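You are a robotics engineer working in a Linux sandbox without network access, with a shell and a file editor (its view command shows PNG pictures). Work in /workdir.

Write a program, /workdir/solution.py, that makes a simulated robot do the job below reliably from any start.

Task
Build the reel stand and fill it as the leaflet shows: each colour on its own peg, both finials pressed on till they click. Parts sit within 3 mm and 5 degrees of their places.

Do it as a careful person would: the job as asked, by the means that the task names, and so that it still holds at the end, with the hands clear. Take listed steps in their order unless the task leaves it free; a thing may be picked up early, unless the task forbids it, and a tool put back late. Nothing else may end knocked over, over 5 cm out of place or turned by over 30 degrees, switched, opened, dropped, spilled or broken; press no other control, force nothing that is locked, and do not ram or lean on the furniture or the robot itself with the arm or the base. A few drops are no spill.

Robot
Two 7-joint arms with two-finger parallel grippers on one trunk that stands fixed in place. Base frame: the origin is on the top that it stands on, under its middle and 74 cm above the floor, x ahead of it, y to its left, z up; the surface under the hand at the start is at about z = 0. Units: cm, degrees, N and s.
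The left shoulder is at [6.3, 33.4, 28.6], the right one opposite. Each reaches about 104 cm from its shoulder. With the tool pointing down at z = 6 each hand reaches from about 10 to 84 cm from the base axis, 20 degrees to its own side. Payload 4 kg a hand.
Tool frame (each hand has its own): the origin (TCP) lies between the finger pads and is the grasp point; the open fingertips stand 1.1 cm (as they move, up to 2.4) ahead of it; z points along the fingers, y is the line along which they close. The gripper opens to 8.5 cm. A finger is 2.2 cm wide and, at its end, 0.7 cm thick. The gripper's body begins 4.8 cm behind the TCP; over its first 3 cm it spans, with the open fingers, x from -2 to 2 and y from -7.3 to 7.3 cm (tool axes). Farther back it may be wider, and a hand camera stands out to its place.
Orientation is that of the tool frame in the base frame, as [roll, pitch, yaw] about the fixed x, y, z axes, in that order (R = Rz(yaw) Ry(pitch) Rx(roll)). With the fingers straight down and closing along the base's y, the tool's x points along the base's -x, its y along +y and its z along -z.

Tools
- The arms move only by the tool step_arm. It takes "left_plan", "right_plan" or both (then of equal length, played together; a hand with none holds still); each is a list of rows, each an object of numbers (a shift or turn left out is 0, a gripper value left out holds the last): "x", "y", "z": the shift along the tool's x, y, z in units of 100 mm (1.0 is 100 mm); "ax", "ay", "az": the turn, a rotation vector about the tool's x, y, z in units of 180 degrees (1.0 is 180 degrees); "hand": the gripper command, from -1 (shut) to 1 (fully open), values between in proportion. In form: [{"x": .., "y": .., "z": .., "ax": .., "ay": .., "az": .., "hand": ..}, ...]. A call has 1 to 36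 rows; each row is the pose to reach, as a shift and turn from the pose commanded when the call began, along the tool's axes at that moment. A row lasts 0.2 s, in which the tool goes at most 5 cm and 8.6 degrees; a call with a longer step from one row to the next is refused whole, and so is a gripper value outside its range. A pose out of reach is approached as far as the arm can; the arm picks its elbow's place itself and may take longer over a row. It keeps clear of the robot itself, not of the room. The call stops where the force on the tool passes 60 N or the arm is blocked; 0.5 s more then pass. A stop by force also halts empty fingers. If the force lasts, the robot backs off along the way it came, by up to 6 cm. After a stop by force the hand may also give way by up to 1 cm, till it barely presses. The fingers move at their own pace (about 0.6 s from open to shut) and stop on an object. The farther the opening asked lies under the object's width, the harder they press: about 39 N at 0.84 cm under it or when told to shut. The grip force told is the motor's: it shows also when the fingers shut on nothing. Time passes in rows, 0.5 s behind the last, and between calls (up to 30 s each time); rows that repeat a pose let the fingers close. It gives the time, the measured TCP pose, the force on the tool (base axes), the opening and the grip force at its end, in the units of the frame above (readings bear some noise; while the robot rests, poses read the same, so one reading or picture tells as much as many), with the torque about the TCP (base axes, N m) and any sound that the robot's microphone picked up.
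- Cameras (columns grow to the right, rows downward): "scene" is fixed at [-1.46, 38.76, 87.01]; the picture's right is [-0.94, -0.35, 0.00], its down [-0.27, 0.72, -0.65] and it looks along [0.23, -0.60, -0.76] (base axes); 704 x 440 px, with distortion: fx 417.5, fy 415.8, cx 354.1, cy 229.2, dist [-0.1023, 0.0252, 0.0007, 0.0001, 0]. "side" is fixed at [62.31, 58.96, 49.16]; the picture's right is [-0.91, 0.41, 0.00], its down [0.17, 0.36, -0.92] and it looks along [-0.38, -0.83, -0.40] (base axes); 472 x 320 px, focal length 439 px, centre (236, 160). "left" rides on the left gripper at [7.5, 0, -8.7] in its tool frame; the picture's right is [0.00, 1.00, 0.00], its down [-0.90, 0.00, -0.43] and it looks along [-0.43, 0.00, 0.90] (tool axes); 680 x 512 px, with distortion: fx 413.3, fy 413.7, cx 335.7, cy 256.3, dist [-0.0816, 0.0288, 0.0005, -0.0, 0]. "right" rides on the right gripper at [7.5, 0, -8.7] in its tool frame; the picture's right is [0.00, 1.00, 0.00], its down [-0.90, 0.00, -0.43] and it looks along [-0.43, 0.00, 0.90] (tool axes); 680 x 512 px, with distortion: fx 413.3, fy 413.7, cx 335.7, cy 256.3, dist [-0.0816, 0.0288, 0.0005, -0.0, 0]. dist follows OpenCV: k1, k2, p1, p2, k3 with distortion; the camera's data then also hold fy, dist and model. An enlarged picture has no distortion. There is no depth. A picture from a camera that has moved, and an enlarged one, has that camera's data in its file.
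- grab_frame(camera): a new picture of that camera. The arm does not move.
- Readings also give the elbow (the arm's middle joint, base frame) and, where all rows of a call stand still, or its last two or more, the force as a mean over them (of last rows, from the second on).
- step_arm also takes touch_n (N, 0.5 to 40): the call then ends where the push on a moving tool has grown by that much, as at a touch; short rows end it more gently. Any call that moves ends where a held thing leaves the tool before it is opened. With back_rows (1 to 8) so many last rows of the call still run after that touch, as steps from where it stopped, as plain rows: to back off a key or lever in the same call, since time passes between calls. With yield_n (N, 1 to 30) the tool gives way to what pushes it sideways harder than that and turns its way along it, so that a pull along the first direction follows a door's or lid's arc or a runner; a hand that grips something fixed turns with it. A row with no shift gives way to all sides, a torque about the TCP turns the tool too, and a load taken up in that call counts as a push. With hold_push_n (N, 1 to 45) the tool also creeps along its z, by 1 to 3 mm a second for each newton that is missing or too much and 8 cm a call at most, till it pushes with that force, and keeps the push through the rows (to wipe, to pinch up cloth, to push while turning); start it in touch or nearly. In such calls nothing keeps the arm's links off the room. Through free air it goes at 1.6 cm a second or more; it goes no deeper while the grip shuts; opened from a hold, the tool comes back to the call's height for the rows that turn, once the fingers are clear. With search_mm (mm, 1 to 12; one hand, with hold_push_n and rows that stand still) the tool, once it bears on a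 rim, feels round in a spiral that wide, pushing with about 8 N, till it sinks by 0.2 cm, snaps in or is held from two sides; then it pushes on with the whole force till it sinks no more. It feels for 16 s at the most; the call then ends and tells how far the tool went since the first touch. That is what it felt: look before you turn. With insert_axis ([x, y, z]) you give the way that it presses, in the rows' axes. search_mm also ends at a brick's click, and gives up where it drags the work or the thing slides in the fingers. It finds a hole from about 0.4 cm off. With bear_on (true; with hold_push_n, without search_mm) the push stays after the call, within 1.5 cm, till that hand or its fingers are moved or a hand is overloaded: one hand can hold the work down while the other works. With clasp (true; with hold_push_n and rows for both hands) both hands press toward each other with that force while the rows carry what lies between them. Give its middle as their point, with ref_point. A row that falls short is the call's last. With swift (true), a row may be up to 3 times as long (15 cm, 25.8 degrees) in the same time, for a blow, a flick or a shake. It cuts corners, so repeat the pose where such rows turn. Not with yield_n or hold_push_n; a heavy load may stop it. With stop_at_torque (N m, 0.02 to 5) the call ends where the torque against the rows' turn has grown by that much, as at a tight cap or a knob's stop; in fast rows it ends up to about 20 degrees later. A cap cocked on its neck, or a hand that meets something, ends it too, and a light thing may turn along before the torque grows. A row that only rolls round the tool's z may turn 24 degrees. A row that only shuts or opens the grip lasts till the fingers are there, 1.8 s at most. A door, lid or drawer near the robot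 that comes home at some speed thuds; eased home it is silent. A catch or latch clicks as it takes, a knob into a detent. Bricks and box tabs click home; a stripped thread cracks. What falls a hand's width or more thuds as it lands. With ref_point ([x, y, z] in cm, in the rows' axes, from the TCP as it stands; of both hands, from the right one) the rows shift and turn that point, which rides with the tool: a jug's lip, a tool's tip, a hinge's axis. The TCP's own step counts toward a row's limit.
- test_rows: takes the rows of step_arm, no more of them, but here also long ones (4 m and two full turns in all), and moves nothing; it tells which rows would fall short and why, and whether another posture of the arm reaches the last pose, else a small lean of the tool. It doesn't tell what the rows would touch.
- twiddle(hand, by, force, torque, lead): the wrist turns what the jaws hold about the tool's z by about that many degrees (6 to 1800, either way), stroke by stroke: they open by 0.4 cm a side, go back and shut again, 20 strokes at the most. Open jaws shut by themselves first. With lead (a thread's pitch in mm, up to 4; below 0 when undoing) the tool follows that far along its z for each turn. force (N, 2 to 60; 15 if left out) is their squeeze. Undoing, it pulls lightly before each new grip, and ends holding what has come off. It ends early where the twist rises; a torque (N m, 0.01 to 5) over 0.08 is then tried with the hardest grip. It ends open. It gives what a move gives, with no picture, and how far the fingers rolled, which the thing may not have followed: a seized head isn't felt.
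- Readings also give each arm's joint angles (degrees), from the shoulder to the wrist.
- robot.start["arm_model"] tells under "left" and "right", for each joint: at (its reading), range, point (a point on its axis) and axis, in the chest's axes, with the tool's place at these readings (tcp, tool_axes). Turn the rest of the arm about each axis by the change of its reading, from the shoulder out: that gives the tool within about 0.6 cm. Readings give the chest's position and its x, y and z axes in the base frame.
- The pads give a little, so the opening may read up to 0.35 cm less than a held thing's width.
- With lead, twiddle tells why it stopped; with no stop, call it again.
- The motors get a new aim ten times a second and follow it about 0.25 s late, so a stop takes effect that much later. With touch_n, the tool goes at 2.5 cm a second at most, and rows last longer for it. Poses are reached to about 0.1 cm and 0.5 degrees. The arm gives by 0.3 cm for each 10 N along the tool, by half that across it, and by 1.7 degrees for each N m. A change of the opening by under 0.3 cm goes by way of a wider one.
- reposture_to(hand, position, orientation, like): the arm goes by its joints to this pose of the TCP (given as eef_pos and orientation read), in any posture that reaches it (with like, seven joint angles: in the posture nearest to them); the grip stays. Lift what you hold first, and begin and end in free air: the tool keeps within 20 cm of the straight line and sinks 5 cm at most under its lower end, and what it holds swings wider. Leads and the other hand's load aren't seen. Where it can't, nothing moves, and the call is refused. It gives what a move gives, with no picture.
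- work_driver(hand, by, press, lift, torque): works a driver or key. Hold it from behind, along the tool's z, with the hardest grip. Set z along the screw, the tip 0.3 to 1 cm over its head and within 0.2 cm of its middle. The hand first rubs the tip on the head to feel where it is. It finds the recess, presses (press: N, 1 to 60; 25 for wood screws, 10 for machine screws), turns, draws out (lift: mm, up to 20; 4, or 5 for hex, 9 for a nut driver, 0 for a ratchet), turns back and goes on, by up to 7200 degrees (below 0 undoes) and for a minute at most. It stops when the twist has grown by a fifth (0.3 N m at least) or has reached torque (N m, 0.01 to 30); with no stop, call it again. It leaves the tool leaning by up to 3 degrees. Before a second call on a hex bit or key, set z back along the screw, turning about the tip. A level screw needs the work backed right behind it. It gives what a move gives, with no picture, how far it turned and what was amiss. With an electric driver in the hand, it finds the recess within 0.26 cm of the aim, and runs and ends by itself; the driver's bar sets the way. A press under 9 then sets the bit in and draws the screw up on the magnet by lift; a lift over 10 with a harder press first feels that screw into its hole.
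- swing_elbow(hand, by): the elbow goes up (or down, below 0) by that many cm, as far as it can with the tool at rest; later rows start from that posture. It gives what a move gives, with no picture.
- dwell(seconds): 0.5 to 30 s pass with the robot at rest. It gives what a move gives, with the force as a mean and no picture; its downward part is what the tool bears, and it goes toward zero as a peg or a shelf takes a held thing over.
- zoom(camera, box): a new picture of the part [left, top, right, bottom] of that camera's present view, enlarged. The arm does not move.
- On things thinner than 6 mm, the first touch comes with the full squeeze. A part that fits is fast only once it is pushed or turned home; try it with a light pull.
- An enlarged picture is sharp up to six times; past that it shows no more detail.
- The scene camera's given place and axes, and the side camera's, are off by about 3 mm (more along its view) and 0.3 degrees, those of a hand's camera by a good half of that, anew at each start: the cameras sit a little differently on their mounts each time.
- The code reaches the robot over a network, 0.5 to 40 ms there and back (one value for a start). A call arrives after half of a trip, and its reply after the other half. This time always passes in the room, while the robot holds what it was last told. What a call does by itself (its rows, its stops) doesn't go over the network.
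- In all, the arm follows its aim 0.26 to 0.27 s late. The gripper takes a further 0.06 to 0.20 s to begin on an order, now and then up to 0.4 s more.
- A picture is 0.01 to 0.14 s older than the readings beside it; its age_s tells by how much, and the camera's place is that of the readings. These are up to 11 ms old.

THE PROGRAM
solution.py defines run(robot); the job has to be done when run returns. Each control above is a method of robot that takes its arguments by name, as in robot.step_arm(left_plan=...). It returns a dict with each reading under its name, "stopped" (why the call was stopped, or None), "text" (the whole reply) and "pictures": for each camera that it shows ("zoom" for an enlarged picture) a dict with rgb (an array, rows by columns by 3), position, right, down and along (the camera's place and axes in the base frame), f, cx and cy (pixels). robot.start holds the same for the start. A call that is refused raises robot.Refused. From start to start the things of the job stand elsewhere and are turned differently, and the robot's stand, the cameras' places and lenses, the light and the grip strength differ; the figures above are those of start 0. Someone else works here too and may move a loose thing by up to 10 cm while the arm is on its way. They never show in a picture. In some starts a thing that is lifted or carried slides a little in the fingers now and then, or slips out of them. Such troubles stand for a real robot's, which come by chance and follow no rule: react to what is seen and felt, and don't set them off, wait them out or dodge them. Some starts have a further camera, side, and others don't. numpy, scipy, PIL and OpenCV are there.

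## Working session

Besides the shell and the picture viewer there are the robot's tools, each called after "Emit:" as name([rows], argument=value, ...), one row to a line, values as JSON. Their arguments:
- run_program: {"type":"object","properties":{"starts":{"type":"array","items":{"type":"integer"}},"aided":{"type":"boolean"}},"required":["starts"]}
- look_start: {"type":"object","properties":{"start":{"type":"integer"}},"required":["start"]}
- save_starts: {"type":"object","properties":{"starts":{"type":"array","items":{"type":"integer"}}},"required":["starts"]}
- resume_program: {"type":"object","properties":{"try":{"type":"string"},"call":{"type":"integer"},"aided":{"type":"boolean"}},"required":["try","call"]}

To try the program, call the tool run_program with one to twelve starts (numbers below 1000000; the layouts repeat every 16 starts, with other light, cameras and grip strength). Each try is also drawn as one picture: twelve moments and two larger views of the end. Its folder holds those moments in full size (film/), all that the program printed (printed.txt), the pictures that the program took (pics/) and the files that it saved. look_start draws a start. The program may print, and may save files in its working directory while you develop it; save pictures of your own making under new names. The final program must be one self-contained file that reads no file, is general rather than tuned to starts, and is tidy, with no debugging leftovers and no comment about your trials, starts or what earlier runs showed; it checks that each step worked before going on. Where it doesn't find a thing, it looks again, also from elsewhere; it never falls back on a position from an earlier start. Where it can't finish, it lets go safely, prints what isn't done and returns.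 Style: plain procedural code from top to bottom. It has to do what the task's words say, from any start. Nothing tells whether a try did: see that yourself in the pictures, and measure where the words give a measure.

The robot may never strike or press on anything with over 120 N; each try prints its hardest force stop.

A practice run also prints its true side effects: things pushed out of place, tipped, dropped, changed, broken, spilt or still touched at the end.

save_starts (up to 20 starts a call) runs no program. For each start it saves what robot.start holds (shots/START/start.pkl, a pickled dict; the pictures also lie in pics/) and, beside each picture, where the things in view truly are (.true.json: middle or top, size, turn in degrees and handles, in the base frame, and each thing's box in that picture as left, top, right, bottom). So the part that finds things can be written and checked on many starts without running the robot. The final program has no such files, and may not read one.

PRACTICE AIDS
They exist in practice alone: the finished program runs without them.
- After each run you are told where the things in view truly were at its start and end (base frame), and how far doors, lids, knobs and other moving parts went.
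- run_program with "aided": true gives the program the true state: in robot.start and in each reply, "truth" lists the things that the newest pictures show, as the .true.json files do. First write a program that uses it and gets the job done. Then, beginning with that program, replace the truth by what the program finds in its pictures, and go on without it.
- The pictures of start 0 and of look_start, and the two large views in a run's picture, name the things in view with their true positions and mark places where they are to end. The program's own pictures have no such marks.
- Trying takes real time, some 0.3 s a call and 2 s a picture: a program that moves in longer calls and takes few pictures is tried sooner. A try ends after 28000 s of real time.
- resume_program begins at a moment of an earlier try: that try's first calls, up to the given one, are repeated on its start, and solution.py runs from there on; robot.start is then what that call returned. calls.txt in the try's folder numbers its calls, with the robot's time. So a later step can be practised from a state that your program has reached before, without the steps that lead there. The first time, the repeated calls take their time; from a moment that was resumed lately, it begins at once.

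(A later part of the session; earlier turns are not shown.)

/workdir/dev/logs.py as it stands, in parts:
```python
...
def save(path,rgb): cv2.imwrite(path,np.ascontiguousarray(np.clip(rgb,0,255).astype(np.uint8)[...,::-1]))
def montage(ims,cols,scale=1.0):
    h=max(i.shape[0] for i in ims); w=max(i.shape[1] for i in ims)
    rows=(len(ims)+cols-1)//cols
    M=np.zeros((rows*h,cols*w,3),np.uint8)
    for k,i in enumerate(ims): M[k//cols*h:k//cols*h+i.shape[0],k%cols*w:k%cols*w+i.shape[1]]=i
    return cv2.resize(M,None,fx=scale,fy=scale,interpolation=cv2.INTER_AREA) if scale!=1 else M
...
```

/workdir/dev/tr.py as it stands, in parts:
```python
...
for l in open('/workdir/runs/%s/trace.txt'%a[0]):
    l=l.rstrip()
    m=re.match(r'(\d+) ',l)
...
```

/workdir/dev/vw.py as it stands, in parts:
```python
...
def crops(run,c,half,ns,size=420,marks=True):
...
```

View /workdir/view/p.png

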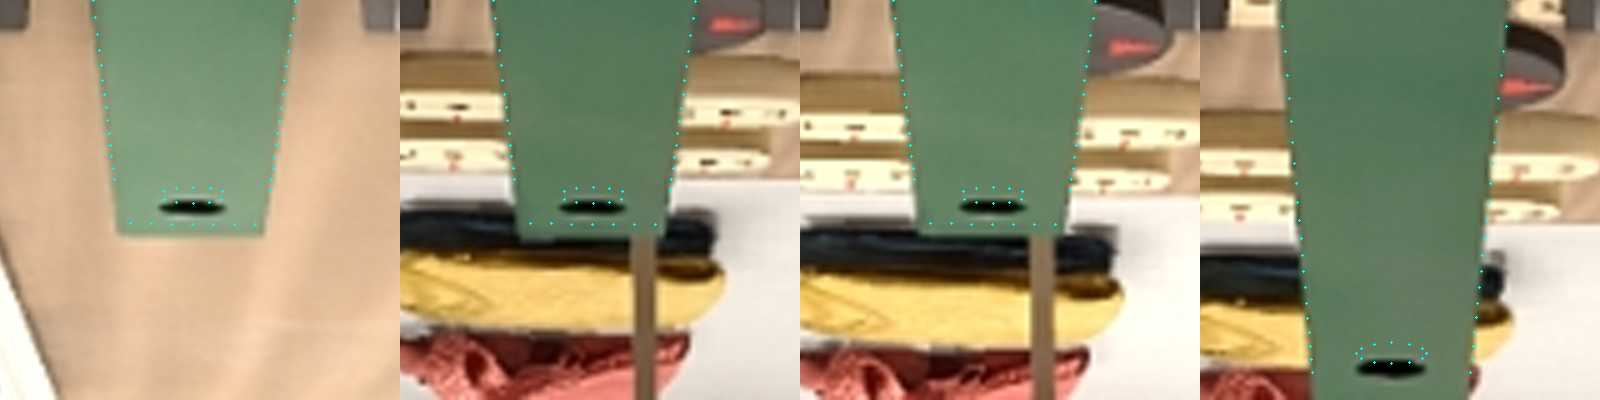

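```bash
cd /workdir/dev; grep -n "def lower_home" -A26 ../src/70_handling.py; python3 tr.py 024_start3305 1456 1480 | cut -c1-180 | grep -v "# way"; python3 tr.py 024_start3305 1480 1900 -c | cut -c1-180 | grep -v "# way\|# stand\|# load"; python3 tr.py 024_start3309 1400 1660 -c | cut -c1-180 | grep -v "# way\|# stand\|# load"
```

```text
112:def lower_home(robot, step, plan, attempt):
113-    """Lowers the held part from just over its seat, harder where it sticks. True if it goes home."""
114-    hand, kind, entry = plan["hand"], step["kind"], ENTRIES[step["kind"]]
115-    thing, may_feel = ARMS[hand]["holds"], kind in ROUND or attempt > 1
116-    for height, along, tilt in CHEEK_ENTRY if kind == "cheek" else ((0.15, 0, 0), (-0.2, 0, 0)):
117-        lean = shift(y=along + 0.12 * (attempt % 3) * (along > 0)) @ turn(x=tilt)
118-        settle(robot, hand, over_seat(step, plan, entry + height, lean))
119-    for force in (7, 14, 22, 30) if kind == "finial" else (4, 8, 14):
120-        rise(robot, hand, -heights_left(step, plan)[0] - 0.3 - force / 33, 0.25, touch_n=force)
121-        seen, (least, most) = see_load(look(robot, hand)), heights_left(step, plan)
122-        dbg("left", least, most, thing["clicked"])
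123-        if thing["clicked"] if kind == "finial" else seen and most < 0.4:
124-            return True
125-        on_rim = least > entry - 0.45
126-        if not seen or most - least > 0.45 or on_rim and not may_feel:
127-            return False
128-        if on_rim:
129-            feel_for_hole(robot, hand)
130-            may_feel = False
131-    return most < 0.2
132-
133-
134-def insert(robot, step, plan):
135-    """Carries the held part over its seat and lowers it home. False if that fails."""
136-    hand, entry = plan["hand"], ENTRIES[step["kind"]]
137-    hover, carriers = entry + 3 if step["kind"] in ROUND else HOVER, [under["thing"] for under in step["on"]]
138-    for attempt in range(6):
1456 # stand [-0.01 -0.06 -0.04] 0.02 [0.01 0. 0.01 0.02] 0.89 493
1456 # seated top bar [0.05 -0.04 0.08] [-0.02 -0.34 -0.] 0.14 [0. 0. 0.] 0.94 144
1456 # STEP left finial left ('left' 0) [18.18 -20.93] None
1457 t2381 travel l p[36.83 8.34 26.59] F[0.1 -0.5 -0.5] w4.57 g0 ['head pan tilt: [-6.5 62.0]']
1458 t2382 settle/settle l p[34.82 0.51 22.88] F[0.5 -0.2 0.7] w4.57 g0 ['head pan tilt: [-6.5 62.0]']
1459 t2383 settle/settle l p[31.11 -7.23 19.23] F[0.3 0.1 -0.3] w4.57 g0 ['head pan tilt: [-6.5 62.0]']
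1460 t2385 settle/settle l p[25.5 -14.46 15.55] F[-0.4 0.0 -0.4] w4.57 g0 ['head pan tilt: [-6.5 62.0]']
1461 t2386 settle/settle l p[18.18 -20.97 11.89] F[0.2 0.0 -0.6] w4.57 g0 ['head pan tilt: [-6.5 62.0]']
1462 t2387 take/look l p[18.21 -20.95 11.91] F[-0.3 0.8 0.4] w4.57 g0 ['head pan tilt: [-6.5 62.0]']
1464 t2388 take l p[18.09 -20.92 11.88] F[0.3 0.6 0.4] w4.57 g0 ['head pan tilt: [-6.5 62.0]']
1465 t2393 glide l p[18.13 -20.88 3.15] F[0.1 0.4 -0.1] w4.57 g0 ['head pan tilt: [-6.5 62.0]']
1466 t2394 settle/settle l p[18.15 -20.92 2.82] F[0.9 -0.3 -0.9] w4.57 g0 ['head pan tilt: [-6.5 62.0]']
1467 t2395 set_opening l p[18.15 -20.93 2.85] F[-0.4 0.0 1.5] w2.03 g22 ['head pan tilt: [-6.5 62.0]']
1468 t2396 take/look l p[18.15 -20.93 2.85] F[0.6 0.0 -0.9] w2.08 g22 ['head pan tilt: [-6.5 62.0]']
1469 # gripped finial 0.96 55
1470 t2398 glide l p[18.16 -20.91 7.94] F[0.0 0.3 0.5] w2.04 g22 ['head pan tilt: [-6.5 62.0]']
1471 t2399 travel l p[18.16 -20.91 7.89] F[0.3 -0.3 0.2] w2.04 g22 ['head pan tilt: [-6.5 62.0]']
1472 t2400 settle/settle l p[19.75 -12.68 12.12] F[0.4 0.9 0.8] w2.04 g21 ['head pan tilt: [-6.5 62.0]']
1473 t2401 settle/settle l p[20.32 -4.53 16.36] F[-0.1 1.0 0.0] w2.07 g22 ['head pan tilt: [-6.5 62.0]']
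1473 # DROP finial [20.29 -4.53 13.46]
1474 t2403 settle l p[19.49 5.46 21.54] F[-0.3 0.3 1.0] w3.25 g0 ['head pan tilt: [-6.5 62.0]']
1475 t2405 set_opening l p[19.49 5.44 21.52] F[0.4 1.1 -0.8] w0.01 g16 ['head pan tilt: [-6.5 62.0]']
1476 t2406 set_opening l p[19.49 5.44 21.52] F[-0.1 0.2 0.3] w1.99 g0 ['head pan tilt: [-6.5 62.0]']
1477 t2409 glide l p[19.56 5.4 33.56] F[0.0 -0.7 0.5] w1.99 g0 ['head pan tilt: [-6.5 62.0]']
1478 t2410 travel l p[19.54 5.4 33.54] F[-0.7 -0.2 0.1] w1.99 g0 ['head pan tilt: [-6.5 62.0]']
1479 t2412 settle/settle l p[27.59 8.24 34.46] F[-0.5 0.4 0.0] w1.99 g0 ['head pan tilt: [-6.5 62.0]']
1480 t2414 settle/settle l p[36.25 14.45 35.58] F[0.4 -1.0 0.6] w1.99 g0 ['head pan tilt: [-6.5 62.0]']
1480 t2414 settle/settle l p[36.25 14.45 35.58] F[0.4 -1.0 0.6] w1.99 g0 ['head pan tilt: [-6.5 62.0]']
1481 t2415 settle/settle l p[42.1 22.18 36.57] F[-0.3 -0.6 0.0] w1.99 g0 ['head pan tilt: [-6.5 62.0]']
1482 t2416 settle/settle l p[45.87 31.79 37.51] F[0.4 -0.6 -0.2] w1.99 g0 ['head pan tilt: [-6.5 62.0]']
1483 t2418 settle/settle l p[46.99 40.68 38.3] F[0.2 -0.1 0.8] w1.99 g0 ['head pan tilt: [-6.5 62.0]']
1484 t2419 settle/settle l p[45.67 51.88 39.32] F[0.1 0.6 -0.4] w1.99 g0 ['head pan tilt: [-6.5 62.0]']
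1485 t2421 settle/settle l p[42.13 61.12 40.06] F[-0.3 0.0 -0.1] w1.99 g0 ['head pan tilt: [-6.5 62.0]']
1486 t2422 settle/settle l p[37.75 67.98 40.72] F[0.1 0.0 0.0] w1.99 g0 ['head pan tilt: [-6.5 62.0]']
1487 t2424 settle/settle l p[30.44 75.52 41.53] F[0.3 0.0 0.5] w1.99 g0 ['head pan tilt: [-6.5 62.0]']
1488 t2425 settle/settle l p[21.27 81.59 42.31] F[-0.9 0.5 0.7] w1.99 g0 ['head pan tilt: [-6.5 62.0]']
1489 t2426 settle/settle l p[15.01 84.25 42.86] F[-0.4 -1.2 0.8] w1.99 g0 ['head pan tilt: [-6.5 62.0]']
1490 t2427 travel r p[22.47 -42.38 42.98] F[0.5 -0.5 0.5] w8.52 g0 ['head pan tilt: [-6.5 62.0]']
1491 t2429 settle/settle r p[30.9 -37.24 42.06] F[0.1 -0.1 0.5] w8.52 g0 ['head pan tilt: [-6.5 62.0]']
1492 t2430 settle/settle r p[35.95 -30.31 41.31] F[0.3 -0.1 0.2] w8.52 g0 ['head pan tilt: [-6.5 62.0]']
1493 t2432 settle/settle r p[38.79 -19.41 40.54] F[0.2 0.5 -0.2] w8.52 g0 ['head pan tilt: [-6.5 62.0]']
1494 t2434 settle/settle r p[38.26 -10.39 39.97] F[0.4 -0.3 -0.1] w8.52 g0 ['head pan tilt: [-6.5 62.0]']
1495 t2435 settle/settle r p[35.25 -1.07 39.36] F[-0.1 -0.7 -0.4] w8.52 g0 ['head pan tilt: [-6.5 62.0]']
1496 t2436 settle/settle r p[29.74 7.87 38.75] F[-0.1 0.5 0.0] w8.52 g0 ['head pan tilt: [-6.5 62.0]']
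1497 t2438 settle/settle r p[23.36 14.29 38.29] F[-0.3 1.7 0.7] w8.52 g0 ['head pan tilt: [-6.5 62.0]']
1498 t2439 settle/settle r p[17.58 18.41 37.95] F[-0.9 0.2 0.6] w8.52 g0 ['head pan tilt: [-6.5 62.0]']
1499 t2440 look_over/look r p[17.61 18.38 37.99] F[0.2 0.6 0.2] w8.52 g0 ['head pan tilt: [-6.5 62.0]']
1501 t2441 travel r p[17.61 18.38 37.97] F[-0.2 0.4 0.3] w8.52 g0 ['head pan tilt: [-6.5 62.0]']
1502 t2442 settle/settle r p[25.49 13.43 38.47] F[0.2 0.2 -0.5] w8.52 g0 ['head pan tilt: [-6.5 62.0]']
1503 t2443 settle/settle r p[31.93 7.37 39.01] F[-0.6 -0.2 0.4] w8.52 g0 ['head pan tilt: [-6.5 62.0]']
1504 t2445 settle/settle r p[38.03 -1.19 39.65] F[1.3 0.7 0.6] w8.52 g0 ['head pan tilt: [-6.5 62.0]']
1505 t2446 settle/settle r p[41.67 -10.44 40.27] F[-0.1 0.4 0.4] w8.52 g0 ['head pan tilt: [-6.5 62.0]']
1506 t2447 settle/settle r p[42.94 -21.43 41.01] F[0.9 0.0 -0.6] w8.52 g0 ['head pan tilt: [-6.5 62.0]']
1507 t2449 settle/settle r p[41.73 -29.9 41.74] F[-0.3 0.5 0.0] w8.52 g0 ['head pan tilt: [-6.5 62.0]']
1508 t2450 settle/settle r p[37.0 -39.89 42.56] F[0.3 0.0 0.2] w8.52 g0 ['head pan tilt: [-6.5 62.0]']
1509 t2452 settle/settle r p[34.23 -43.28 42.94] F[0.5 0.1 0.3] w8.52 g0 ['head pan tilt: [-6.5 62.0]']
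1510 t2453 travel l p[15.11 84.22 42.85] F[0.2 -0.7 0.3] w8.51 g0 ['head pan tilt: [-6.5 62.0]']
1511 t2454 settle/settle l p[23.19 80.35 42.54] F[0.7 0.5 -1.6] w8.51 g0 ['head pan tilt: [-6.5 62.0]']
1512 t2456 settle/settle l p[31.7 74.03 42.07] F[-0.8 -0.3 0.4] w8.51 g0 ['head pan tilt: [-6.5 62.0]']
1513 t2458 settle/settle l p[37.29 67.66 41.67] F[0.2 -0.8 -0.7] w8.51 g0 ['head pan tilt: [-6.5 62.0]']
1514 t2460 settle/settle l p[42.38 59.05 41.32] F[-0.4 0.4 0.1] w8.51 g0 ['head pan tilt: [-6.5 62.0]']
1515 t2461 settle/settle l p[45.52 48.06 40.77] F[0.3 -0.5 -0.2] w8.51 g0 ['head pan tilt: [-6.5 62.0]']
1516 t2463 settle/settle l p[45.78 39.08 40.35] F[-0.1 0.2 -0.1] w8.51 g0 ['head pan tilt: [-6.5 62.0]']
1517 t2464 settle/settle l p[43.54 28.94 39.9] F[-0.3 0.1 -0.4] w8.51 g0 ['head pan tilt: [-6.5 62.0]']
1518 t2466 settle/settle l p[38.99 20.39 39.37] F[-0.6 0.3 -0.3] w8.51 g0 ['head pan tilt: [-6.5 62.0]']
1519 t2467 settle/settle l p[31.54 12.93 38.71] F[-0.6 0.3 -0.1] w8.51 g0 ['head pan tilt: [-6.5 62.0]']
1520 t2469 settle/settle l p[22.84 8.62 38.14] F[0.6 0.5 -0.1] w8.51 g0 ['head pan tilt: [-6.5 62.0]']
1521 t2470 settle/settle l p[17.74 7.58 37.79] F[0.2 0.3 0.4] w8.51 g0 ['head pan tilt: [-6.5 62.0]']
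1522 t2471 look_over/look l p[17.75 7.57 37.8] F[-0.6 0.1 0.7] w8.51 g0 ['head pan tilt: [-6.5 62.0]']
1524 t2472 travel l p[17.75 7.57 37.81] F[-1.1 0.9 0.1] w8.51 g0 ['head pan tilt: [-6.5 62.0]']
1525 t2474 settle/settle l p[25.88 12.86 38.49] F[0.6 -0.5 -1.2] w8.51 g0 ['head pan tilt: [-6.5 62.0]']
1526 t2476 settle/settle l p[31.75 20.61 39.15] F[0.2 0.5 -0.7] w8.51 g0 ['head pan tilt: [-6.5 62.0]']
1527 t2477 settle/settle l p[34.66 29.93 39.82] F[0.6 -0.9 -0.1] w8.51 g0 ['head pan tilt: [-6.5 62.0]']
1528 t2479 settle/settle l p[34.25 39.85 40.48] F[0.4 0.2 0.1] w8.51 g0 ['head pan tilt: [-6.5 62.0]']
1529 t2480 settle/settle l p[30.54 49.11 41.18] F[0.4 0.7 -0.6] w8.51 g0 ['head pan tilt: [-6.5 62.0]']
1530 t2482 settle/settle l p[23.82 56.66 41.88] F[0.0 -0.2 -0.4] w8.51 g0 ['head pan tilt: [-6.5 62.0]']
1531 t2484 settle/settle l p[14.93 61.59 42.54] F[-0.7 -0.1 0.6] w8.51 g0 ['head pan tilt: [-6.5 62.0]']
1532 t2485 settle/settle l p[11.21 62.55 42.83] F[-0.6 0.5 0.9] w8.51 g0 ['head pan tilt: [-6.5 62.0]']
1533 t2486 travel r p[34.24 -43.27 42.94] F[0.0 -0.3 0.1] w8.52 g0 ['head pan tilt: [-6.5 62.0]']
1534 t2487 settle/settle r p[38.38 -34.47 41.95] F[-0.3 0.5 -0.8] w8.52 g0 ['head pan tilt: [-6.5 62.0]']
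1535 t2488 settle/settle r p[39.6 -25.66 41.28] F[-0.4 0.1 -0.4] w8.52 g0 ['head pan tilt: [-6.5 62.0]']
1536 t2490 settle/settle r p[37.87 -14.86 40.28] F[0.4 -0.5 1.0] w8.52 g0 ['head pan tilt: [-6.5 62.0]']
1537 t2491 settle/settle r p[33.63 -5.88 39.5] F[-0.8 -0.2 0.7] w8.52 g0 ['head pan tilt: [-6.5 62.0]']
1538 t2492 settle/settle r p[27.98 0.78 38.82] F[0.0 1.7 -0.9] w8.52 g0 ['head pan tilt: [-6.5 62.0]']
1539 t2494 settle/settle r p[19.24 7.13 38.0] F[-0.2 0.5 -0.1] w8.52 g0 ['head pan tilt: [-6.5 62.0]']
1540 t2495 settle/settle r p[17.64 8.01 37.97] F[-1.3 -0.1 -0.6] w8.52 g0 ['head pan tilt: [-6.5 62.0]']
1541 t2496 look_over/look r p[17.66 8.0 37.97] F[-0.1 0.3 1.0] w8.52 g0 ['head pan tilt: [-6.5 62.0]']
1543 t2509 travel r p[17.66 8.0 37.97] F[-0.1 0.5 -0.1] w8.52 g0 ['head pan tilt: [-6.5 62.0]']
1544 t2511 settle/settle r p[26.07 5.15 37.97] F[-0.4 0.3 -0.7] w8.52 g0 ['head pan tilt: [-6.5 62.0]']
1545 t2513 settle/settle r p[35.21 -0.41 37.94] F[0.4 0.8 0.1] w8.52 g0 ['head pan tilt: [-6.5 62.0]']
1546 t2514 look_over/look r p[35.2 -0.38 37.92] F[-0.1 0.4 0.3] w8.52 g0 ['head pan tilt: [-6.5 62.0]']
1548 t2516 travel r p[35.2 -0.38 37.92] F[-0.5 0.8 -0.2] w8.52 g0 ['head pan tilt: [-6.5 62.0]']
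1549 t2517 settle/settle r p[39.43 -8.74 38.79] F[0.0 0.8 -0.4] w8.52 g0 ['head pan tilt: [-6.5 62.0]']
1550 t2518 settle/settle r p[41.7 -19.06 39.91] F[0.6 -0.6 -0.5] w8.52 g0 ['head pan tilt: [-6.5 62.0]']
1551 t2519 settle/settle r p[41.17 -28.91 40.98] F[0.6 -0.2 0.5] w8.52 g0 ['head pan tilt: [-6.5 62.0]']
1552 t2521 settle/settle r p[38.14 -37.44 42.02] F[0.0 -0.2 -0.2] w8.52 g0 ['head pan tilt: [-6.5 62.0]']
1553 t2522 settle/settle r p[34.19 -43.29 42.99] F[0.2 0.2 0.5] w8.52 g0 ['head pan tilt: [-6.5 62.0]']
1554 t2523 travel l p[11.26 62.59 42.82] F[0.0 0.3 -0.1] w8.51 g0 ['head pan tilt: [-6.5 62.0]']
1555 t2524 settle/settle l p[19.7 62.54 42.19] F[0.7 -0.2 -0.5] w8.51 g0 ['head pan tilt: [-6.5 62.0]']
1556 t2526 settle/settle l p[29.92 59.33 41.44] F[0.1 -0.3 0.4] w8.51 g0 ['head pan tilt: [-6.5 62.0]']
1557 t2528 settle/settle l p[38.02 53.77 40.81] F[0.0 0.2 0.2] w8.51 g0 ['head pan tilt: [-6.5 62.0]']
1558 t2529 settle/settle l p[44.72 45.63 40.16] F[0.0 0.0 -0.2] w8.51 g0 ['head pan tilt: [-6.5 62.0]']
1559 t2530 settle/settle l p[48.64 37.2 39.65] F[-0.6 -0.8 -0.1] w8.51 g0 ['head pan tilt: [-6.5 62.0]']
1560 t2532 settle/settle l p[50.68 27.78 39.15] F[0.8 0.1 0.4] w8.51 g0 ['head pan tilt: [-6.5 62.0]']
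1561 t2534 settle/settle l p[50.54 17.75 38.57] F[0.5 0.2 -0.5] w8.51 g0 ['head pan tilt: [-6.5 62.0]']
1562 t2535 settle/settle l p[48.03 7.34 38.1] F[0.1 -0.1 0.3] w8.51 g0 ['head pan tilt: [-6.5 62.0]']
1563 t2536 settle/settle l p[45.37 1.46 37.75] F[-0.6 -0.9 0.5] w8.51 g0 ['head pan tilt: [-6.5 62.0]']
1564 t2537 look_over/look l p[45.39 1.49 37.79] F[0.0 -0.3 -0.2] w8.51 g0 ['head pan tilt: [-6.5 62.0]']
1566 t2538 travel l p[45.39 1.49 37.78] F[-0.1 0.9 0.6] w8.51 g0 ['head pan tilt: [-6.5 62.0]']
1567 t2540 settle/settle l p[41.83 -2.47 37.82] F[0.1 -0.5 -1.3] w8.51 g0 ['head pan tilt: [-6.5 62.0]']
1568 t2543 settle/settle l p[36.96 -6.62 37.8] F[0.2 -0.8 -0.3] w8.51 g0 ['head pan tilt: [-6.5 62.0]']
1569 t2545 settle/settle l p[32.57 -9.55 37.74] F[0.1 -0.5 0.6] w8.51 g0 ['head pan tilt: [-6.5 62.0]']
1570 t2546 settle/settle l p[31.66 -10.04 37.72] F[-1.9 0.2 -0.5] w8.51 g0 ['head pan tilt: [-6.5 62.0]']
1571 t2547 look_over/look l p[31.66 -10.03 37.74] F[-0.1 -0.8 0.3] w8.51 g0 ['head pan tilt: [-6.5 62.0]']
1573 t2567 travel l p[31.66 -10.03 37.73] F[-0.2 0.6 0.5] w8.51 g0 ['head pan tilt: [-6.5 62.0]']
1574 t2568 settle/settle l p[22.47 -6.23 37.74] F[-0.2 0.4 -0.1] w8.51 g0 ['head pan tilt: [-6.5 62.0]']
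1575 t2571 settle/settle l p[16.61 -2.35 37.72] F[0.0 -0.2 -0.6] w8.51 g0 ['head pan tilt: [-6.5 62.0]']
1576 t2572 look_over/look l p[16.62 -2.34 37.72] F[-1.2 -0.2 0.3] w8.51 g0 ['head pan tilt: [-6.5 62.0]']
1578 t2573 travel l p[16.62 -2.34 37.72] F[0.5 -0.6 -0.5] w8.51 g0 ['head pan tilt: [-6.5 62.0]']
1579 t2575 settle/settle l p[17.96 -2.07 37.75] F[0.8 0.2 -1.3] w8.51 g0 ['head pan tilt: [-6.5 62.0]']
1580 t2577 settle/settle l p[19.27 -1.7 37.78] F[0.0 -0.1 0.9] w8.51 g0 ['head pan tilt: [-6.5 62.0]']
1581 t2580 settle/settle l p[20.84 -1.17 37.72] F[0.3 0.5 0.7] w8.51 g0 ['head pan tilt: [-6.5 62.0]']
1582 t2582 settle/settle l p[22.1 -0.77 37.75] F[-0.2 0.5 -0.5] w8.51 g0 ['head pan tilt: [-6.5 62.0]']
1583 t2584 settle/settle l p[23.63 -0.09 37.72] F[-0.7 0.3 0.4] w8.51 g0 ['head pan tilt: [-6.5 62.0]']
1584 t2587 settle/settle l p[24.91 0.46 37.73] F[-0.5 -0.5 0.7] w8.51 g0 ['head pan tilt: [-6.5 62.0]']
1585 t2589 settle/settle l p[26.08 1.04 37.75] F[-0.5 1.0 -0.2] w8.51 g0 ['head pan tilt: [-6.5 62.0]']
1586 t2590 settle/settle l p[26.37 1.19 37.72] F[-0.1 -0.2 -0.1] w8.51 g0 ['head pan tilt: [-6.5 62.0]']
1587 t2591 look_over/look l p[26.37 1.2 37.73] F[-0.5 -0.3 0.2] w8.51 g0 ['head pan tilt: [-6.5 62.0]']
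1589 t2592 travel l p[26.37 1.2 37.73] F[-0.5 0.9 -0.8] w8.51 g0 ['head pan tilt: [-6.5 62.0]']
1590 t2594 settle/settle l p[27.16 -0.73 37.77] F[-0.5 1.0 0.4] w8.51 g0 ['head pan tilt: [-6.5 62.0]']
1591 t2597 settle/settle l p[27.86 -2.65 37.83] F[-0.1 0.1 0.0] w8.51 g0 ['head pan tilt: [-6.5 62.0]']
1592 t2599 settle/settle l p[28.59 -4.6 37.73] F[0.3 0.6 -1.0] w8.51 g0 ['head pan tilt: [-6.5 62.0]']
1593 t2602 settle/settle l p[29.35 -6.92 37.78] F[0.5 -0.8 -0.4] w8.51 g0 ['head pan tilt: [-6.5 62.0]']
< truncated lines 161-317 >
...tilt: [-6.5 62.0]']
1761 t2889 look_over/look r p[42.16 -16.67 37.91] F[1.1 0.3 0.2] w8.52 g0 ['head pan tilt: [-6.5 62.0]']
1763 t2890 travel r p[42.16 -16.67 37.9] F[0.0 0.7 0.4] w8.52 g0 ['head pan tilt: [-6.5 62.0]']
1764 t2892 settle/settle r p[40.63 -24.72 38.94] F[0.6 0.5 0.4] w8.52 g0 ['head pan tilt: [-6.5 62.0]']
1765 t2894 settle/settle r p[36.59 -32.73 40.11] F[-0.4 -0.3 -0.1] w8.52 g0 ['head pan tilt: [-6.5 62.0]']
1766 t2897 settle/settle r p[32.03 -37.74 41.13] F[0.0 -0.8 -0.5] w8.52 g0 ['head pan tilt: [-6.5 62.0]']
1767 t2899 settle/settle r p[25.72 -41.48 42.29] F[-0.4 0.7 -0.1] w8.52 g0 ['head pan tilt: [-6.5 62.0]']
1768 t2901 settle/settle r p[22.44 -42.46 42.97] F[-0.6 0.6 0.3] w8.52 g0 ['head pan tilt: [-6.5 62.0]']
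1769 t2902 travel l p[11.23 62.53 42.86] F[-0.5 0.7 -0.2] w8.55 g0 ['head pan tilt: [-6.5 62.0]']
1770 t2904 settle/settle l p[21.02 62.02 42.32] F[-0.3 0.3 0.1] w8.55 g0 ['head pan tilt: [-6.5 62.0]']
1771 t2905 settle/settle l p[29.56 58.82 41.79] F[0.1 0.0 -0.6] w8.55 g0 ['head pan tilt: [-6.5 62.0]']
1772 t2907 settle/settle l p[37.41 53.12 41.34] F[-0.4 -0.3 -0.2] w8.55 g0 ['head pan tilt: [-6.5 62.0]']
1773 t2908 settle/settle l p[43.69 44.99 40.86] F[-0.3 -0.6 -1.4] w8.55 g0 ['head pan tilt: [-6.5 62.0]']
1774 t2910 settle/settle l p[47.28 36.7 40.4] F[0.4 -0.8 0.2] w8.55 g0 ['head pan tilt: [-6.5 62.0]']
1775 t2912 settle/settle l p[49.12 25.64 39.89] F[0.4 -0.1 -0.4] w8.55 g0 ['head pan tilt: [-6.5 62.0]']
1776 t2913 settle/settle l p[48.22 15.72 39.47] F[0.1 -0.2 -0.3] w8.55 g0 ['head pan tilt: [-6.5 62.0]']
1777 t2914 settle/settle l p[45.04 5.88 39.04] F[0.7 -0.6 -0.4] w8.55 g0 ['head pan tilt: [-6.5 62.0]']
1778 t2916 settle/settle l p[40.81 -1.55 38.64] F[0.2 -0.3 -1.0] w8.55 g0 ['head pan tilt: [-6.5 62.0]']
1779 t2917 settle/settle l p[33.5 -9.89 38.31] F[-0.7 0.1 -0.2] w8.55 g0 ['head pan tilt: [-6.5 62.0]']
1780 t2918 settle/settle l p[26.27 -15.41 38.0] F[0.7 -0.6 -0.8] w8.55 g0 ['head pan tilt: [-6.5 62.0]']
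1781 t2919 settle/settle l p[24.26 -16.59 37.84] F[-0.5 0.1 -0.2] w8.55 g0 ['head pan tilt: [-6.5 62.0]']
1782 t2920 look_over/look l p[24.28 -16.57 37.88] F[-0.1 0.5 -0.5] w8.55 g0 ['head pan tilt: [-6.5 62.0]']
1783 # found finial [37.47 -15.92 0.05] [0.01 0.01 1.] 0.79
1783 # STEP left finial left ('left' 0) [37.46 -15.93] None
1784 t2938 travel l p[24.28 -16.57 37.87] F[-0.5 0.9 -0.8] w4.51 g0 ['head pan tilt: [-6.5 62.0]']
1785 t2940 settle/settle l p[28.26 -16.7 29.92] F[0.5 0.7 -0.4] w4.51 g0 ['head pan tilt: [-6.5 62.0]']
1786 t2943 settle/settle l p[32.25 -16.66 22.01] F[-0.7 -0.2 0.0] w4.51 g0 ['head pan tilt: [-6.5 62.0]']
1787 t2945 settle/settle l p[37.53 -15.91 11.97] F[-0.6 0.2 0.2] w4.51 g0 ['head pan tilt: [-6.5 62.0]']
1788 t2946 take/look l p[37.52 -15.9 11.94] F[0.0 -0.6 0.0] w4.51 g0 ['head pan tilt: [-6.5 62.0]']
1790 t2947 take l p[37.52 -15.9 11.94] F[-0.1 0.3 -0.5] w4.51 g0 ['head pan tilt: [-6.5 62.0]']
1791 t2952 glide l p[37.53 -15.88 3.26] F[0.0 0.0 0.3] w4.51 g0 ['head pan tilt: [-6.5 62.0]']
1792 t2952 settle/settle l p[37.4 -15.87 2.91] F[-0.6 0.5 -0.6] w4.51 g0 ['head pan tilt: [-6.5 62.0]']
1793 t2954 set_opening l p[37.48 -15.88 2.97] F[-1.0 -0.8 -0.8] w2.15 g22 ['head pan tilt: [-6.5 62.0]']
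1794 t2955 take/look l p[37.48 -15.88 2.97] F[-0.4 -0.7 0.8] w2.15 g22 ['head pan tilt: [-6.5 62.0]']
1795 # gripped finial 0.97 59
1796 t2957 glide l p[37.46 -15.9 7.94] F[-0.2 -0.9 -0.9] w2.15 g22 ['head pan tilt: [-6.5 62.0]']
1797 t2958 travel l p[37.45 -15.89 7.9] F[0.1 1.2 -1.1] w2.15 g22 ['head pan tilt: [-6.5 62.0]']
1798 t2960 settle/settle l p[32.83 -11.9 14.9] F[0.0 -0.6 0.0] w2.15 g22 ['head pan tilt: [-6.5 62.0]']
1799 t2961 settle/settle l p[27.46 -4.64 18.88] F[1.0 1.0 0.3] w2.15 g21 ['head pan tilt: [-6.5 62.0]']
1800 t2963 settle/settle l p[22.31 3.35 21.83] F[0.0 0.2 0.2] w2.15 g22 ['head pan tilt: [-6.5 62.0]']
1801 t2964 settle/settle l p[18.72 9.36 23.83] F[-0.8 -0.1 -0.5] w2.15 g22 ['head pan tilt: [-6.5 62.0]']
1802 t2965 insert/look l p[18.73 9.32 23.83] F[0.3 -0.2 0.1] w2.15 g21 ['head pan tilt: [-6.5 62.0]']
1803 # carrier [-0.03 0.04] 0.13 0.88 106
1804 t2968 glide l p[18.65 9.3 21.89] F[-0.5 0.5 -1.1] w2.15 g22 ['head pan tilt: [-6.5 62.0]']
1805 t2968 settle/settle l p[18.66 9.32 21.31] F[0.5 1.0 -0.3] w2.15 g22 ['head pan tilt: [-6.5 62.0]']
1806 t2970 insert/look l p[18.67 9.3 21.35] F[0.0 0.1 0.3] w2.15 g22 ['head pan tilt: [-6.5 62.0]']
1807 # carrier [0. 0.01] -0.14 0.87 89
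1808 t2972 settle/settle l p[18.68 9.25 20.79] F[-0.2 0.0 -0.6] w2.15 g22 ['head pan tilt: [-6.5 62.0]']
1809 t2973 settle/settle l p[18.71 9.24 20.43] F[0.6 0.7 0.1] w2.15 g22 ['head pan tilt: [-6.5 62.0]']
1810 t2974 glide l p[18.71 9.26 19.69] F[0.5 -0.3 0.7] w2.15 g22 ['head pan tilt: [-6.5 62.0]' 'heard: snap' "TOUCH"]
1811 t2976 lower_home/look l p[18.71 9.26 19.69] F[0.5 -0.4 0.4] w2.15 g22 ['head pan tilt: [-6.5 62.0]']
1812 # left 0.11 0.11 True
1813 t2978 set_opening l p[18.6 9.29 19.68] F[0.2 -0.2 -0.4] w3.81 g0 ['head pan tilt: [-6.5 62.0]']
1814 t2980 glide l p[18.62 9.34 28.7] F[0.3 -0.9 -0.2] w3.81 g0 ['head pan tilt: [-6.5 62.0]']
1815 t2982 advance/look l p[18.62 9.35 28.66] F[0.0 -0.3 0.6] w3.81 g0 ['head pan tilt: [-6.5 62.0]']
1816 # seated left finial [0.08 -0.03 0.19] [0. 0. 0.] 0.19 [0. 0. 0.] 0.96 74
1817 t2983 travel l p[18.61 9.32 28.66] F[1.0 0.5 0.2] w8.53 g0 ['head pan tilt: [-6.5 62.0]']
1818 t2985 settle/settle l p[22.63 11.31 32.02] F[-0.1 0.2 0.1] w8.53 g0 ['head pan tilt: [-6.5 62.0]']
1819 t2988 settle/settle l p[26.83 14.64 35.9] F[0.6 -0.9 -0.3] w8.53 g0 ['head pan tilt: [-6.5 62.0]']
1820 t2990 settle/settle l p[28.75 16.55 37.79] F[-0.1 -0.6 0.3] w8.53 g0 ['head pan tilt: [-6.5 62.0]']
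1821 t2990 look_over/look l p[28.73 16.54 37.79] F[0.1 0.1 0.5] w8.53 g0 ['head pan tilt: [-6.5 62.0]']
1823 t2992 travel l p[28.73 16.54 37.79] F[1.1 -0.2 -0.1] w8.53 g0 ['head pan tilt: [-6.5 62.0]']
1824 t2994 settle/settle l p[24.73 12.18 37.78] F[0.7 0.0 0.2] w8.53 g0 ['head pan tilt: [-6.5 62.0]']
1825 t2996 settle/settle l p[18.43 7.92 37.78] F[0.1 0.7 -0.1] w8.53 g0 ['head pan tilt: [-6.5 62.0]']
1826 t2997 look_over/look l p[18.44 7.92 37.78] F[0.4 0.3 0.6] w8.53 g0 ['head pan tilt: [-6.5 62.0]']
1828 t2998 travel l p[18.44 7.92 37.78] F[-0.8 -1.0 -0.4] w8.53 g0 ['head pan tilt: [-6.5 62.0]']
1829 t3000 settle/settle l p[27.39 10.69 38.37] F[-0.1 0.7 -0.2] w8.53 g0 ['head pan tilt: [-6.5 62.0]']
1830 t3002 settle/settle l p[35.62 16.72 39.02] F[-0.6 -0.4 -0.2] w8.53 g0 ['head pan tilt: [-6.5 62.0]']
1831 t3004 settle/settle l p[41.24 24.22 39.51] F[-0.2 -0.2 -0.5] w8.53 g0 ['head pan tilt: [-6.5 62.0]']
1832 t3005 settle/settle l p[44.78 33.62 39.98] F[0.3 -0.3 0.5] w8.53 g0 ['head pan tilt: [-6.5 62.0]']
1833 t3008 settle/settle l p[45.7 44.17 40.51] F[-0.1 -0.5 -0.1] w8.53 g0 ['head pan tilt: [-6.5 62.0]']
1834 t3009 settle/settle l p[44.23 53.43 41.0] F[-1.0 0.6 -0.8] w8.53 g0 ['head pan tilt: [-6.5 62.0]']
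1835 t3010 settle/settle l p[40.57 62.48 41.39] F[-0.1 -0.1 0.7] w8.53 g0 ['head pan tilt: [-6.5 62.0]']
1836 t3012 settle/settle l p[34.65 70.78 41.79] F[0.6 0.5 0.3] w8.53 g0 ['head pan tilt: [-6.5 62.0]']
1837 t3013 settle/settle l p[26.8 77.97 42.31] F[-0.4 0.3 -0.3] w8.53 g0 ['head pan tilt: [-6.5 62.0]']
1838 t3014 settle/settle l p[19.12 82.55 42.63] F[-0.6 1.1 -0.4] w8.53 g0 ['head pan tilt: [-6.5 62.0]']
1839 t3016 settle/settle l p[14.98 84.22 42.87] F[0.2 -0.6 0.9] w8.53 g0 ['head pan tilt: [-6.5 62.0]']
1840 t3016 travel r p[22.47 -42.46 42.96] F[-0.3 -0.7 0.0] w8.52 g0 ['head pan tilt: [-6.5 62.0]']
1841 t3018 settle/settle r p[30.02 -38.28 42.07] F[0.4 0.1 1.0] w8.52 g0 ['head pan tilt: [-6.5 62.0]']
1842 t3019 settle/settle r p[36.09 -30.44 41.25] F[-0.5 0.1 -0.5] w8.52 g0 ['head pan tilt: [-6.5 62.0]']
1843 t3021 settle/settle r p[38.95 -21.26 40.6] F[0.2 0.4 -0.5] w8.52 g0 ['head pan tilt: [-6.5 62.0]']
1844 t3023 settle/settle r p[38.84 -10.51 39.84] F[0.2 0.6 0.2] w8.52 g0 ['head pan tilt: [-6.5 62.0]']
1845 t3024 settle/settle r p[36.0 -1.11 39.32] F[-0.2 -0.3 0.9] w8.52 g0 ['head pan tilt: [-6.5 62.0]']
1846 t3025 settle/settle r p[30.55 7.95 38.68] F[-0.3 -0.2 0.2] w8.52 g0 ['head pan tilt: [-6.5 62.0]']
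1847 t3026 settle/settle r p[24.22 14.61 38.28] F[-0.3 -0.4 -0.1] w8.52 g0 ['head pan tilt: [-6.5 62.0]']
1848 t3028 settle/settle r p[18.6 18.9 37.86] F[-0.4 0.4 -0.4] w8.52 g0 ['head pan tilt: [-6.5 62.0]']
1849 t3029 look_over/look r p[18.64 18.86 37.89] F[-0.7 -0.5 0.2] w8.52 g0 ['head pan tilt: [-6.5 62.0]']
1851 t3044 travel r p[18.64 18.86 37.88] F[-0.6 -0.8 -1.0] w8.52 g0 ['head pan tilt: [-6.5 62.0]']
1852 t3046 settle/settle r p[25.45 12.45 37.92] F[0.0 -0.2 -0.1] w8.52 g0 ['head pan tilt: [-6.5 62.0]']
1853 t3047 settle/settle r p[30.47 5.39 37.96] F[0.1 -0.1 1.0] w8.52 g0 ['head pan tilt: [-6.5 62.0]']
1854 t3049 settle/settle r p[34.51 -3.95 37.87] F[-0.3 -0.2 -1.1] w8.52 g0 ['head pan tilt: [-6.5 62.0]']
1855 t3051 settle/settle r p[35.78 -13.06 37.86] F[0.1 0.5 0.2] w8.52 g0 ['head pan tilt: [-6.5 62.0]']
1856 t3052 look_over/look r p[35.78 -13.06 37.84] F[-0.4 0.0 0.3] w8.52 g0 ['head pan tilt: [-6.5 62.0]']
1858 t3053 travel r p[35.78 -13.06 37.85] F[-0.8 1.7 1.0] w8.52 g0 ['head pan tilt: [-6.5 62.0]']
1859 t3055 settle/settle r p[38.39 -21.8 39.23] F[-0.1 0.3 -0.4] w8.52 g0 ['head pan tilt: [-6.5 62.0]']
1860 t3056 settle/settle r p[38.34 -31.83 40.81] F[0.2 -0.5 -1.2] w8.52 g0 ['head pan tilt: [-6.5 62.0]']
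1861 t3057 settle/settle r p[35.43 -40.92 42.4] F[-0.2 0.5 0.1] w8.52 g0 ['head pan tilt: [-6.5 62.0]']
1862 t3058 settle/settle r p[34.18 -43.25 42.88] F[0.2 -0.1 -0.2] w8.52 g0 ['head pan tilt: [-6.5 62.0]']
1863 t3059 travel l p[15.02 84.22 42.84] F[0.0 -0.3 0.3] w8.53 g0 ['head pan tilt: [-6.5 62.0]']
1864 t3060 settle/settle l p[23.6 81.75 42.41] F[0.1 -0.3 -0.4] w8.53 g0 ['head pan tilt: [-6.5 62.0]']
1865 t3062 settle/settle l p[33.43 76.75 41.92] F[0.5 0.0 0.2] w8.53 g0 ['head pan tilt: [-6.5 62.0]']
1866 t3064 settle/settle l p[40.26 71.36 41.61] F[-0.3 -0.4 -0.5] w8.53 g0 ['head pan tilt: [-6.5 62.0]']
1867 t3065 settle/settle l p[47.42 63.05 41.0] F[-0.2 -0.6 -1.4] w8.53 g0 ['head pan tilt: [-6.5 62.0]']
1868 t3066 settle/settle l p[51.69 55.44 40.72] F[0.0 0.3 -0.3] w8.53 g0 ['head pan tilt: [-6.5 62.0]']
1869 t3068 settle/settle l p[55.22 45.07 40.24] F[0.4 0.0 -0.3] w8.53 g0 ['head pan tilt: [-6.5 62.0]']
1870 t3070 settle/settle l p[56.45 36.5 39.86] F[-0.5 0.0 -0.4] w8.53 g0 ['head pan tilt: [-6.5 62.0]']
1871 t3071 settle/settle l p[55.78 25.77 39.38] F[0.5 0.8 -0.1] w8.53 g0 ['head pan tilt: [-6.5 62.0]']
1872 t3072 settle/settle l p[52.87 15.39 38.9] F[1.0 0.3 0.5] w8.53 g0 ['head pan tilt: [-6.5 62.0]']
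1873 t3073 settle/settle l p[49.01 7.75 38.59] F[-1.2 0.0 0.3] w8.53 g0 ['head pan tilt: [-6.5 62.0]']
1874 t3075 settle/settle l p[42.47 -0.7 38.08] F[0.0 -0.1 -0.2] w8.53 g0 ['head pan tilt: [-6.5 62.0]']
1875 t3076 settle/settle l p[39.48 -3.53 37.88] F[-0.2 0.2 0.4] w8.53 g0 ['head pan tilt: [-6.5 62.0]']
1876 t3077 look_over/look l p[39.51 -3.52 37.9] F[-0.5 0.0 -0.7] w8.53 g0 ['head pan tilt: [-6.5 62.0]']
1878 t3078 travel l p[39.51 -3.53 37.9] F[0.1 -0.1 0.3] w8.53 g0 ['head pan tilt: [-6.5 62.0]']
1879 t3080 settle/settle l p[35.49 -5.04 37.9] F[-0.6 -0.8 -0.3] w8.53 g0 ['head pan tilt: [-6.5 62.0]']
1880 t3082 settle/settle l p[31.5 -6.15 37.89] F[0.1 -0.3 -0.8] w8.53 g0 ['head pan tilt: [-6.5 62.0]']
1881 t3085 settle/settle l p[26.77 -6.95 37.84] F[0.0 0.1 -0.1] w8.53 g0 ['head pan tilt: [-6.5 62.0]']
1882 t3087 settle/settle l p[22.08 -7.27 37.89] F[0.3 1.1 0.1] w8.53 g0 ['head pan tilt: [-6.5 62.0]']
1883 t3089 settle/settle l p[19.16 -7.11 37.9] F[0.1 0.5 0.7] w8.53 g0 ['head pan tilt: [-6.5 62.0]']
1884 t3090 look_over/look l p[19.17 -7.13 37.89] F[0.9 -0.6 -0.6] w8.53 g0 ['head pan tilt: [-6.5 62.0]']
1885 # found finial [19.35 -3.43 4.19] [0.03 0.03 1.] 0.61
1886 t3109 travel l p[19.17 -7.12 37.89] F[0.2 -0.3 -0.1] w8.53 g0 ['head pan tilt: [-6.5 62.0]']
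1887 t3111 settle/settle l p[26.99 -2.47 38.27] F[-0.1 -0.2 -0.6] w8.53 g0 ['head pan tilt: [-6.5 62.0]']
1888 t3112 settle/settle l p[34.59 4.97 38.76] F[-0.6 -1.0 0.6] w8.53 g0 ['head pan tilt: [-6.5 62.0]']
1889 t3114 settle/settle l p[39.11 12.35 39.16] F[0.1 -0.8 -0.3] w8.53 g0 ['head pan tilt: [-6.5 62.0]']
1890 t3116 settle/settle l p[42.16 21.82 39.64] F[0.4 1.0 0.0] w8.53 g0 ['head pan tilt: [-6.5 62.0]']
1891 t3118 settle/settle l p[42.68 31.59 40.16] F[-0.5 1.1 0.1] w8.53 g0 ['head pan tilt: [-6.5 62.0]']
1892 t3119 settle/settle l p[40.0 42.33 40.69] F[0.0 0.2 -0.3] w8.53 g0 ['head pan tilt: [-6.5 62.0]']
1893 t3120 settle/settle l p[35.38 50.17 41.13] F[-0.2 0.4 0.0] w8.53 g0 ['head pan tilt: [-6.5 62.0]']
1894 t3122 settle/settle l p[27.96 57.11 41.69] F[-0.1 0.1 -0.5] w8.53 g0 ['head pan tilt: [-6.5 62.0]']
1895 t3124 settle/settle l p[19.14 61.28 42.29] F[-0.3 -0.5 -0.3] w8.53 g0 ['head pan tilt: [-6.5 62.0]']
1896 t3126 settle/settle l p[11.23 62.53 42.79] F[-0.3 0.3 0.2] w8.53 g0 ['head pan tilt: [-6.5 62.0]']
1407 # left -0.03 0.01 False
1411 # seated top bar [-0.03 -0.01 -0.08] [0.01 0.06 -0.] -0.07 [0. 0. 0.] 1.00 114
1411 # STEP shift finial right ('right' 0) [46.99 -4.49 0.27] [-0.48 -0.16 0.86] [46.99 -4.49 0.] [0. 0. 1.]
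1424 # gripped finial 0.47 60
1428 # doubtful finial [46.94 -4.48 0.27] 0.66 63
1428 # found finial [46.35 -3.8 0.] [0. 0. 1.] 0.70
1428 # STEP left finial right ('right' 0) [55.56 -15.85] None
1441 # gripped finial 0.98 58
1444 # DROP finial [49.53 -10.39 9.16]
1505 # found finial [63.87 -17.96 0.94] [-0.99 -0. 0.11] 0.76
1505 # STEP left finial left ('left' 0) [46.42 -3.81] None
1518 # gripped finial 0.97 58
1522 # DROP finial [37.45 -7.07 17.3]
1523 t2425 settle l p[31.06 -2.2 23.58] F[0.0 0.2 -1.2] w3.37 g0 ['heard: thud']
1547 # found finial [36.65 -5.76 0.86] [-0.99 -0. 0.11] 0.85
1547 # STEP shift finial left ('left' 86) [36.65 -5.76 0.88] [-0.99 0. 0.11] [39.65 -5.76 0.] [0. 0. 1.]
1547 # no way left [23.74 -9.49 37.96] [34.11 -7.11 11.81]
1547 # no way left [23.74 -9.49 37.96] [34.11 -7.11 11.81]
1547 # STEP shift finial left ('left' 89) [36.65 -5.76 0.88] [-0.99 0. 0.11] [39.65 -5.76 0.] [0. 0. 1.]
1547 # no way left [23.74 -9.49 37.96] [34.11 -7.11 11.81]
1547 # no way left [23.74 -9.49 37.96] [34.11 -7.11 11.81]
1547 # STEP shift finial left ('left' 25) [36.65 -5.76 0.88] [-0.99 0. 0.11] [35.75 -9.66 0.88] [-0.99 0. 0.11]
1561 # gripped finial 0.88 48
1582 # STEP shift finial left ('left' 18) [35.85 -9.64 0.88] [-0.99 0. 0.11] [38.85 -9.64 0.] [0. 0. 1.]
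1596 # gripped finial 1.00 39
1613 # STEP left finial left ('left' 0) [38.93 -9.7] None
1628 # gripped finial 0.92 59
1635 # carrier [-0.04 0.02] -0.06 0.85 136
1639 # carrier [-0. 0.01] -0.04 0.89 127
1642 t2640 glide l p[30.96 -2.27 19.65] F[0.2 -0.4 1.0] w2.15 g34 ['heard: snap' "TOUCH"]
1644 # left -0.01 -0.01 True
1648 # seated left finial [0.01 0.01 -0.05] [0. 0. -0.] -0.05 [0. 0. 0.] 0.88 58
```

```bash
cd /workdir/dev; sed -i "s|^    l=l.rstrip()$|    l=re.sub(r\"'head pan tilt: [^']*',? ?\",'',l.rstrip()).replace(' []','')|" tr.py; cat > t84.py <<'EOF'
from vw import *
ims=crops('024_start3305',[19.35,-3.43,4.5],9,[1500,1572,1577,1885],size=380)+crops('024_start3309',[63.9,-18,1],16,[1470,1505],size=380)+crops('024_start3300',[28,-45,2],17,[470,498],size=380)
save('/workdir/view/p.png',montage(ims,4))
EOF
python3 t84.py
```

```text
(no output)
```

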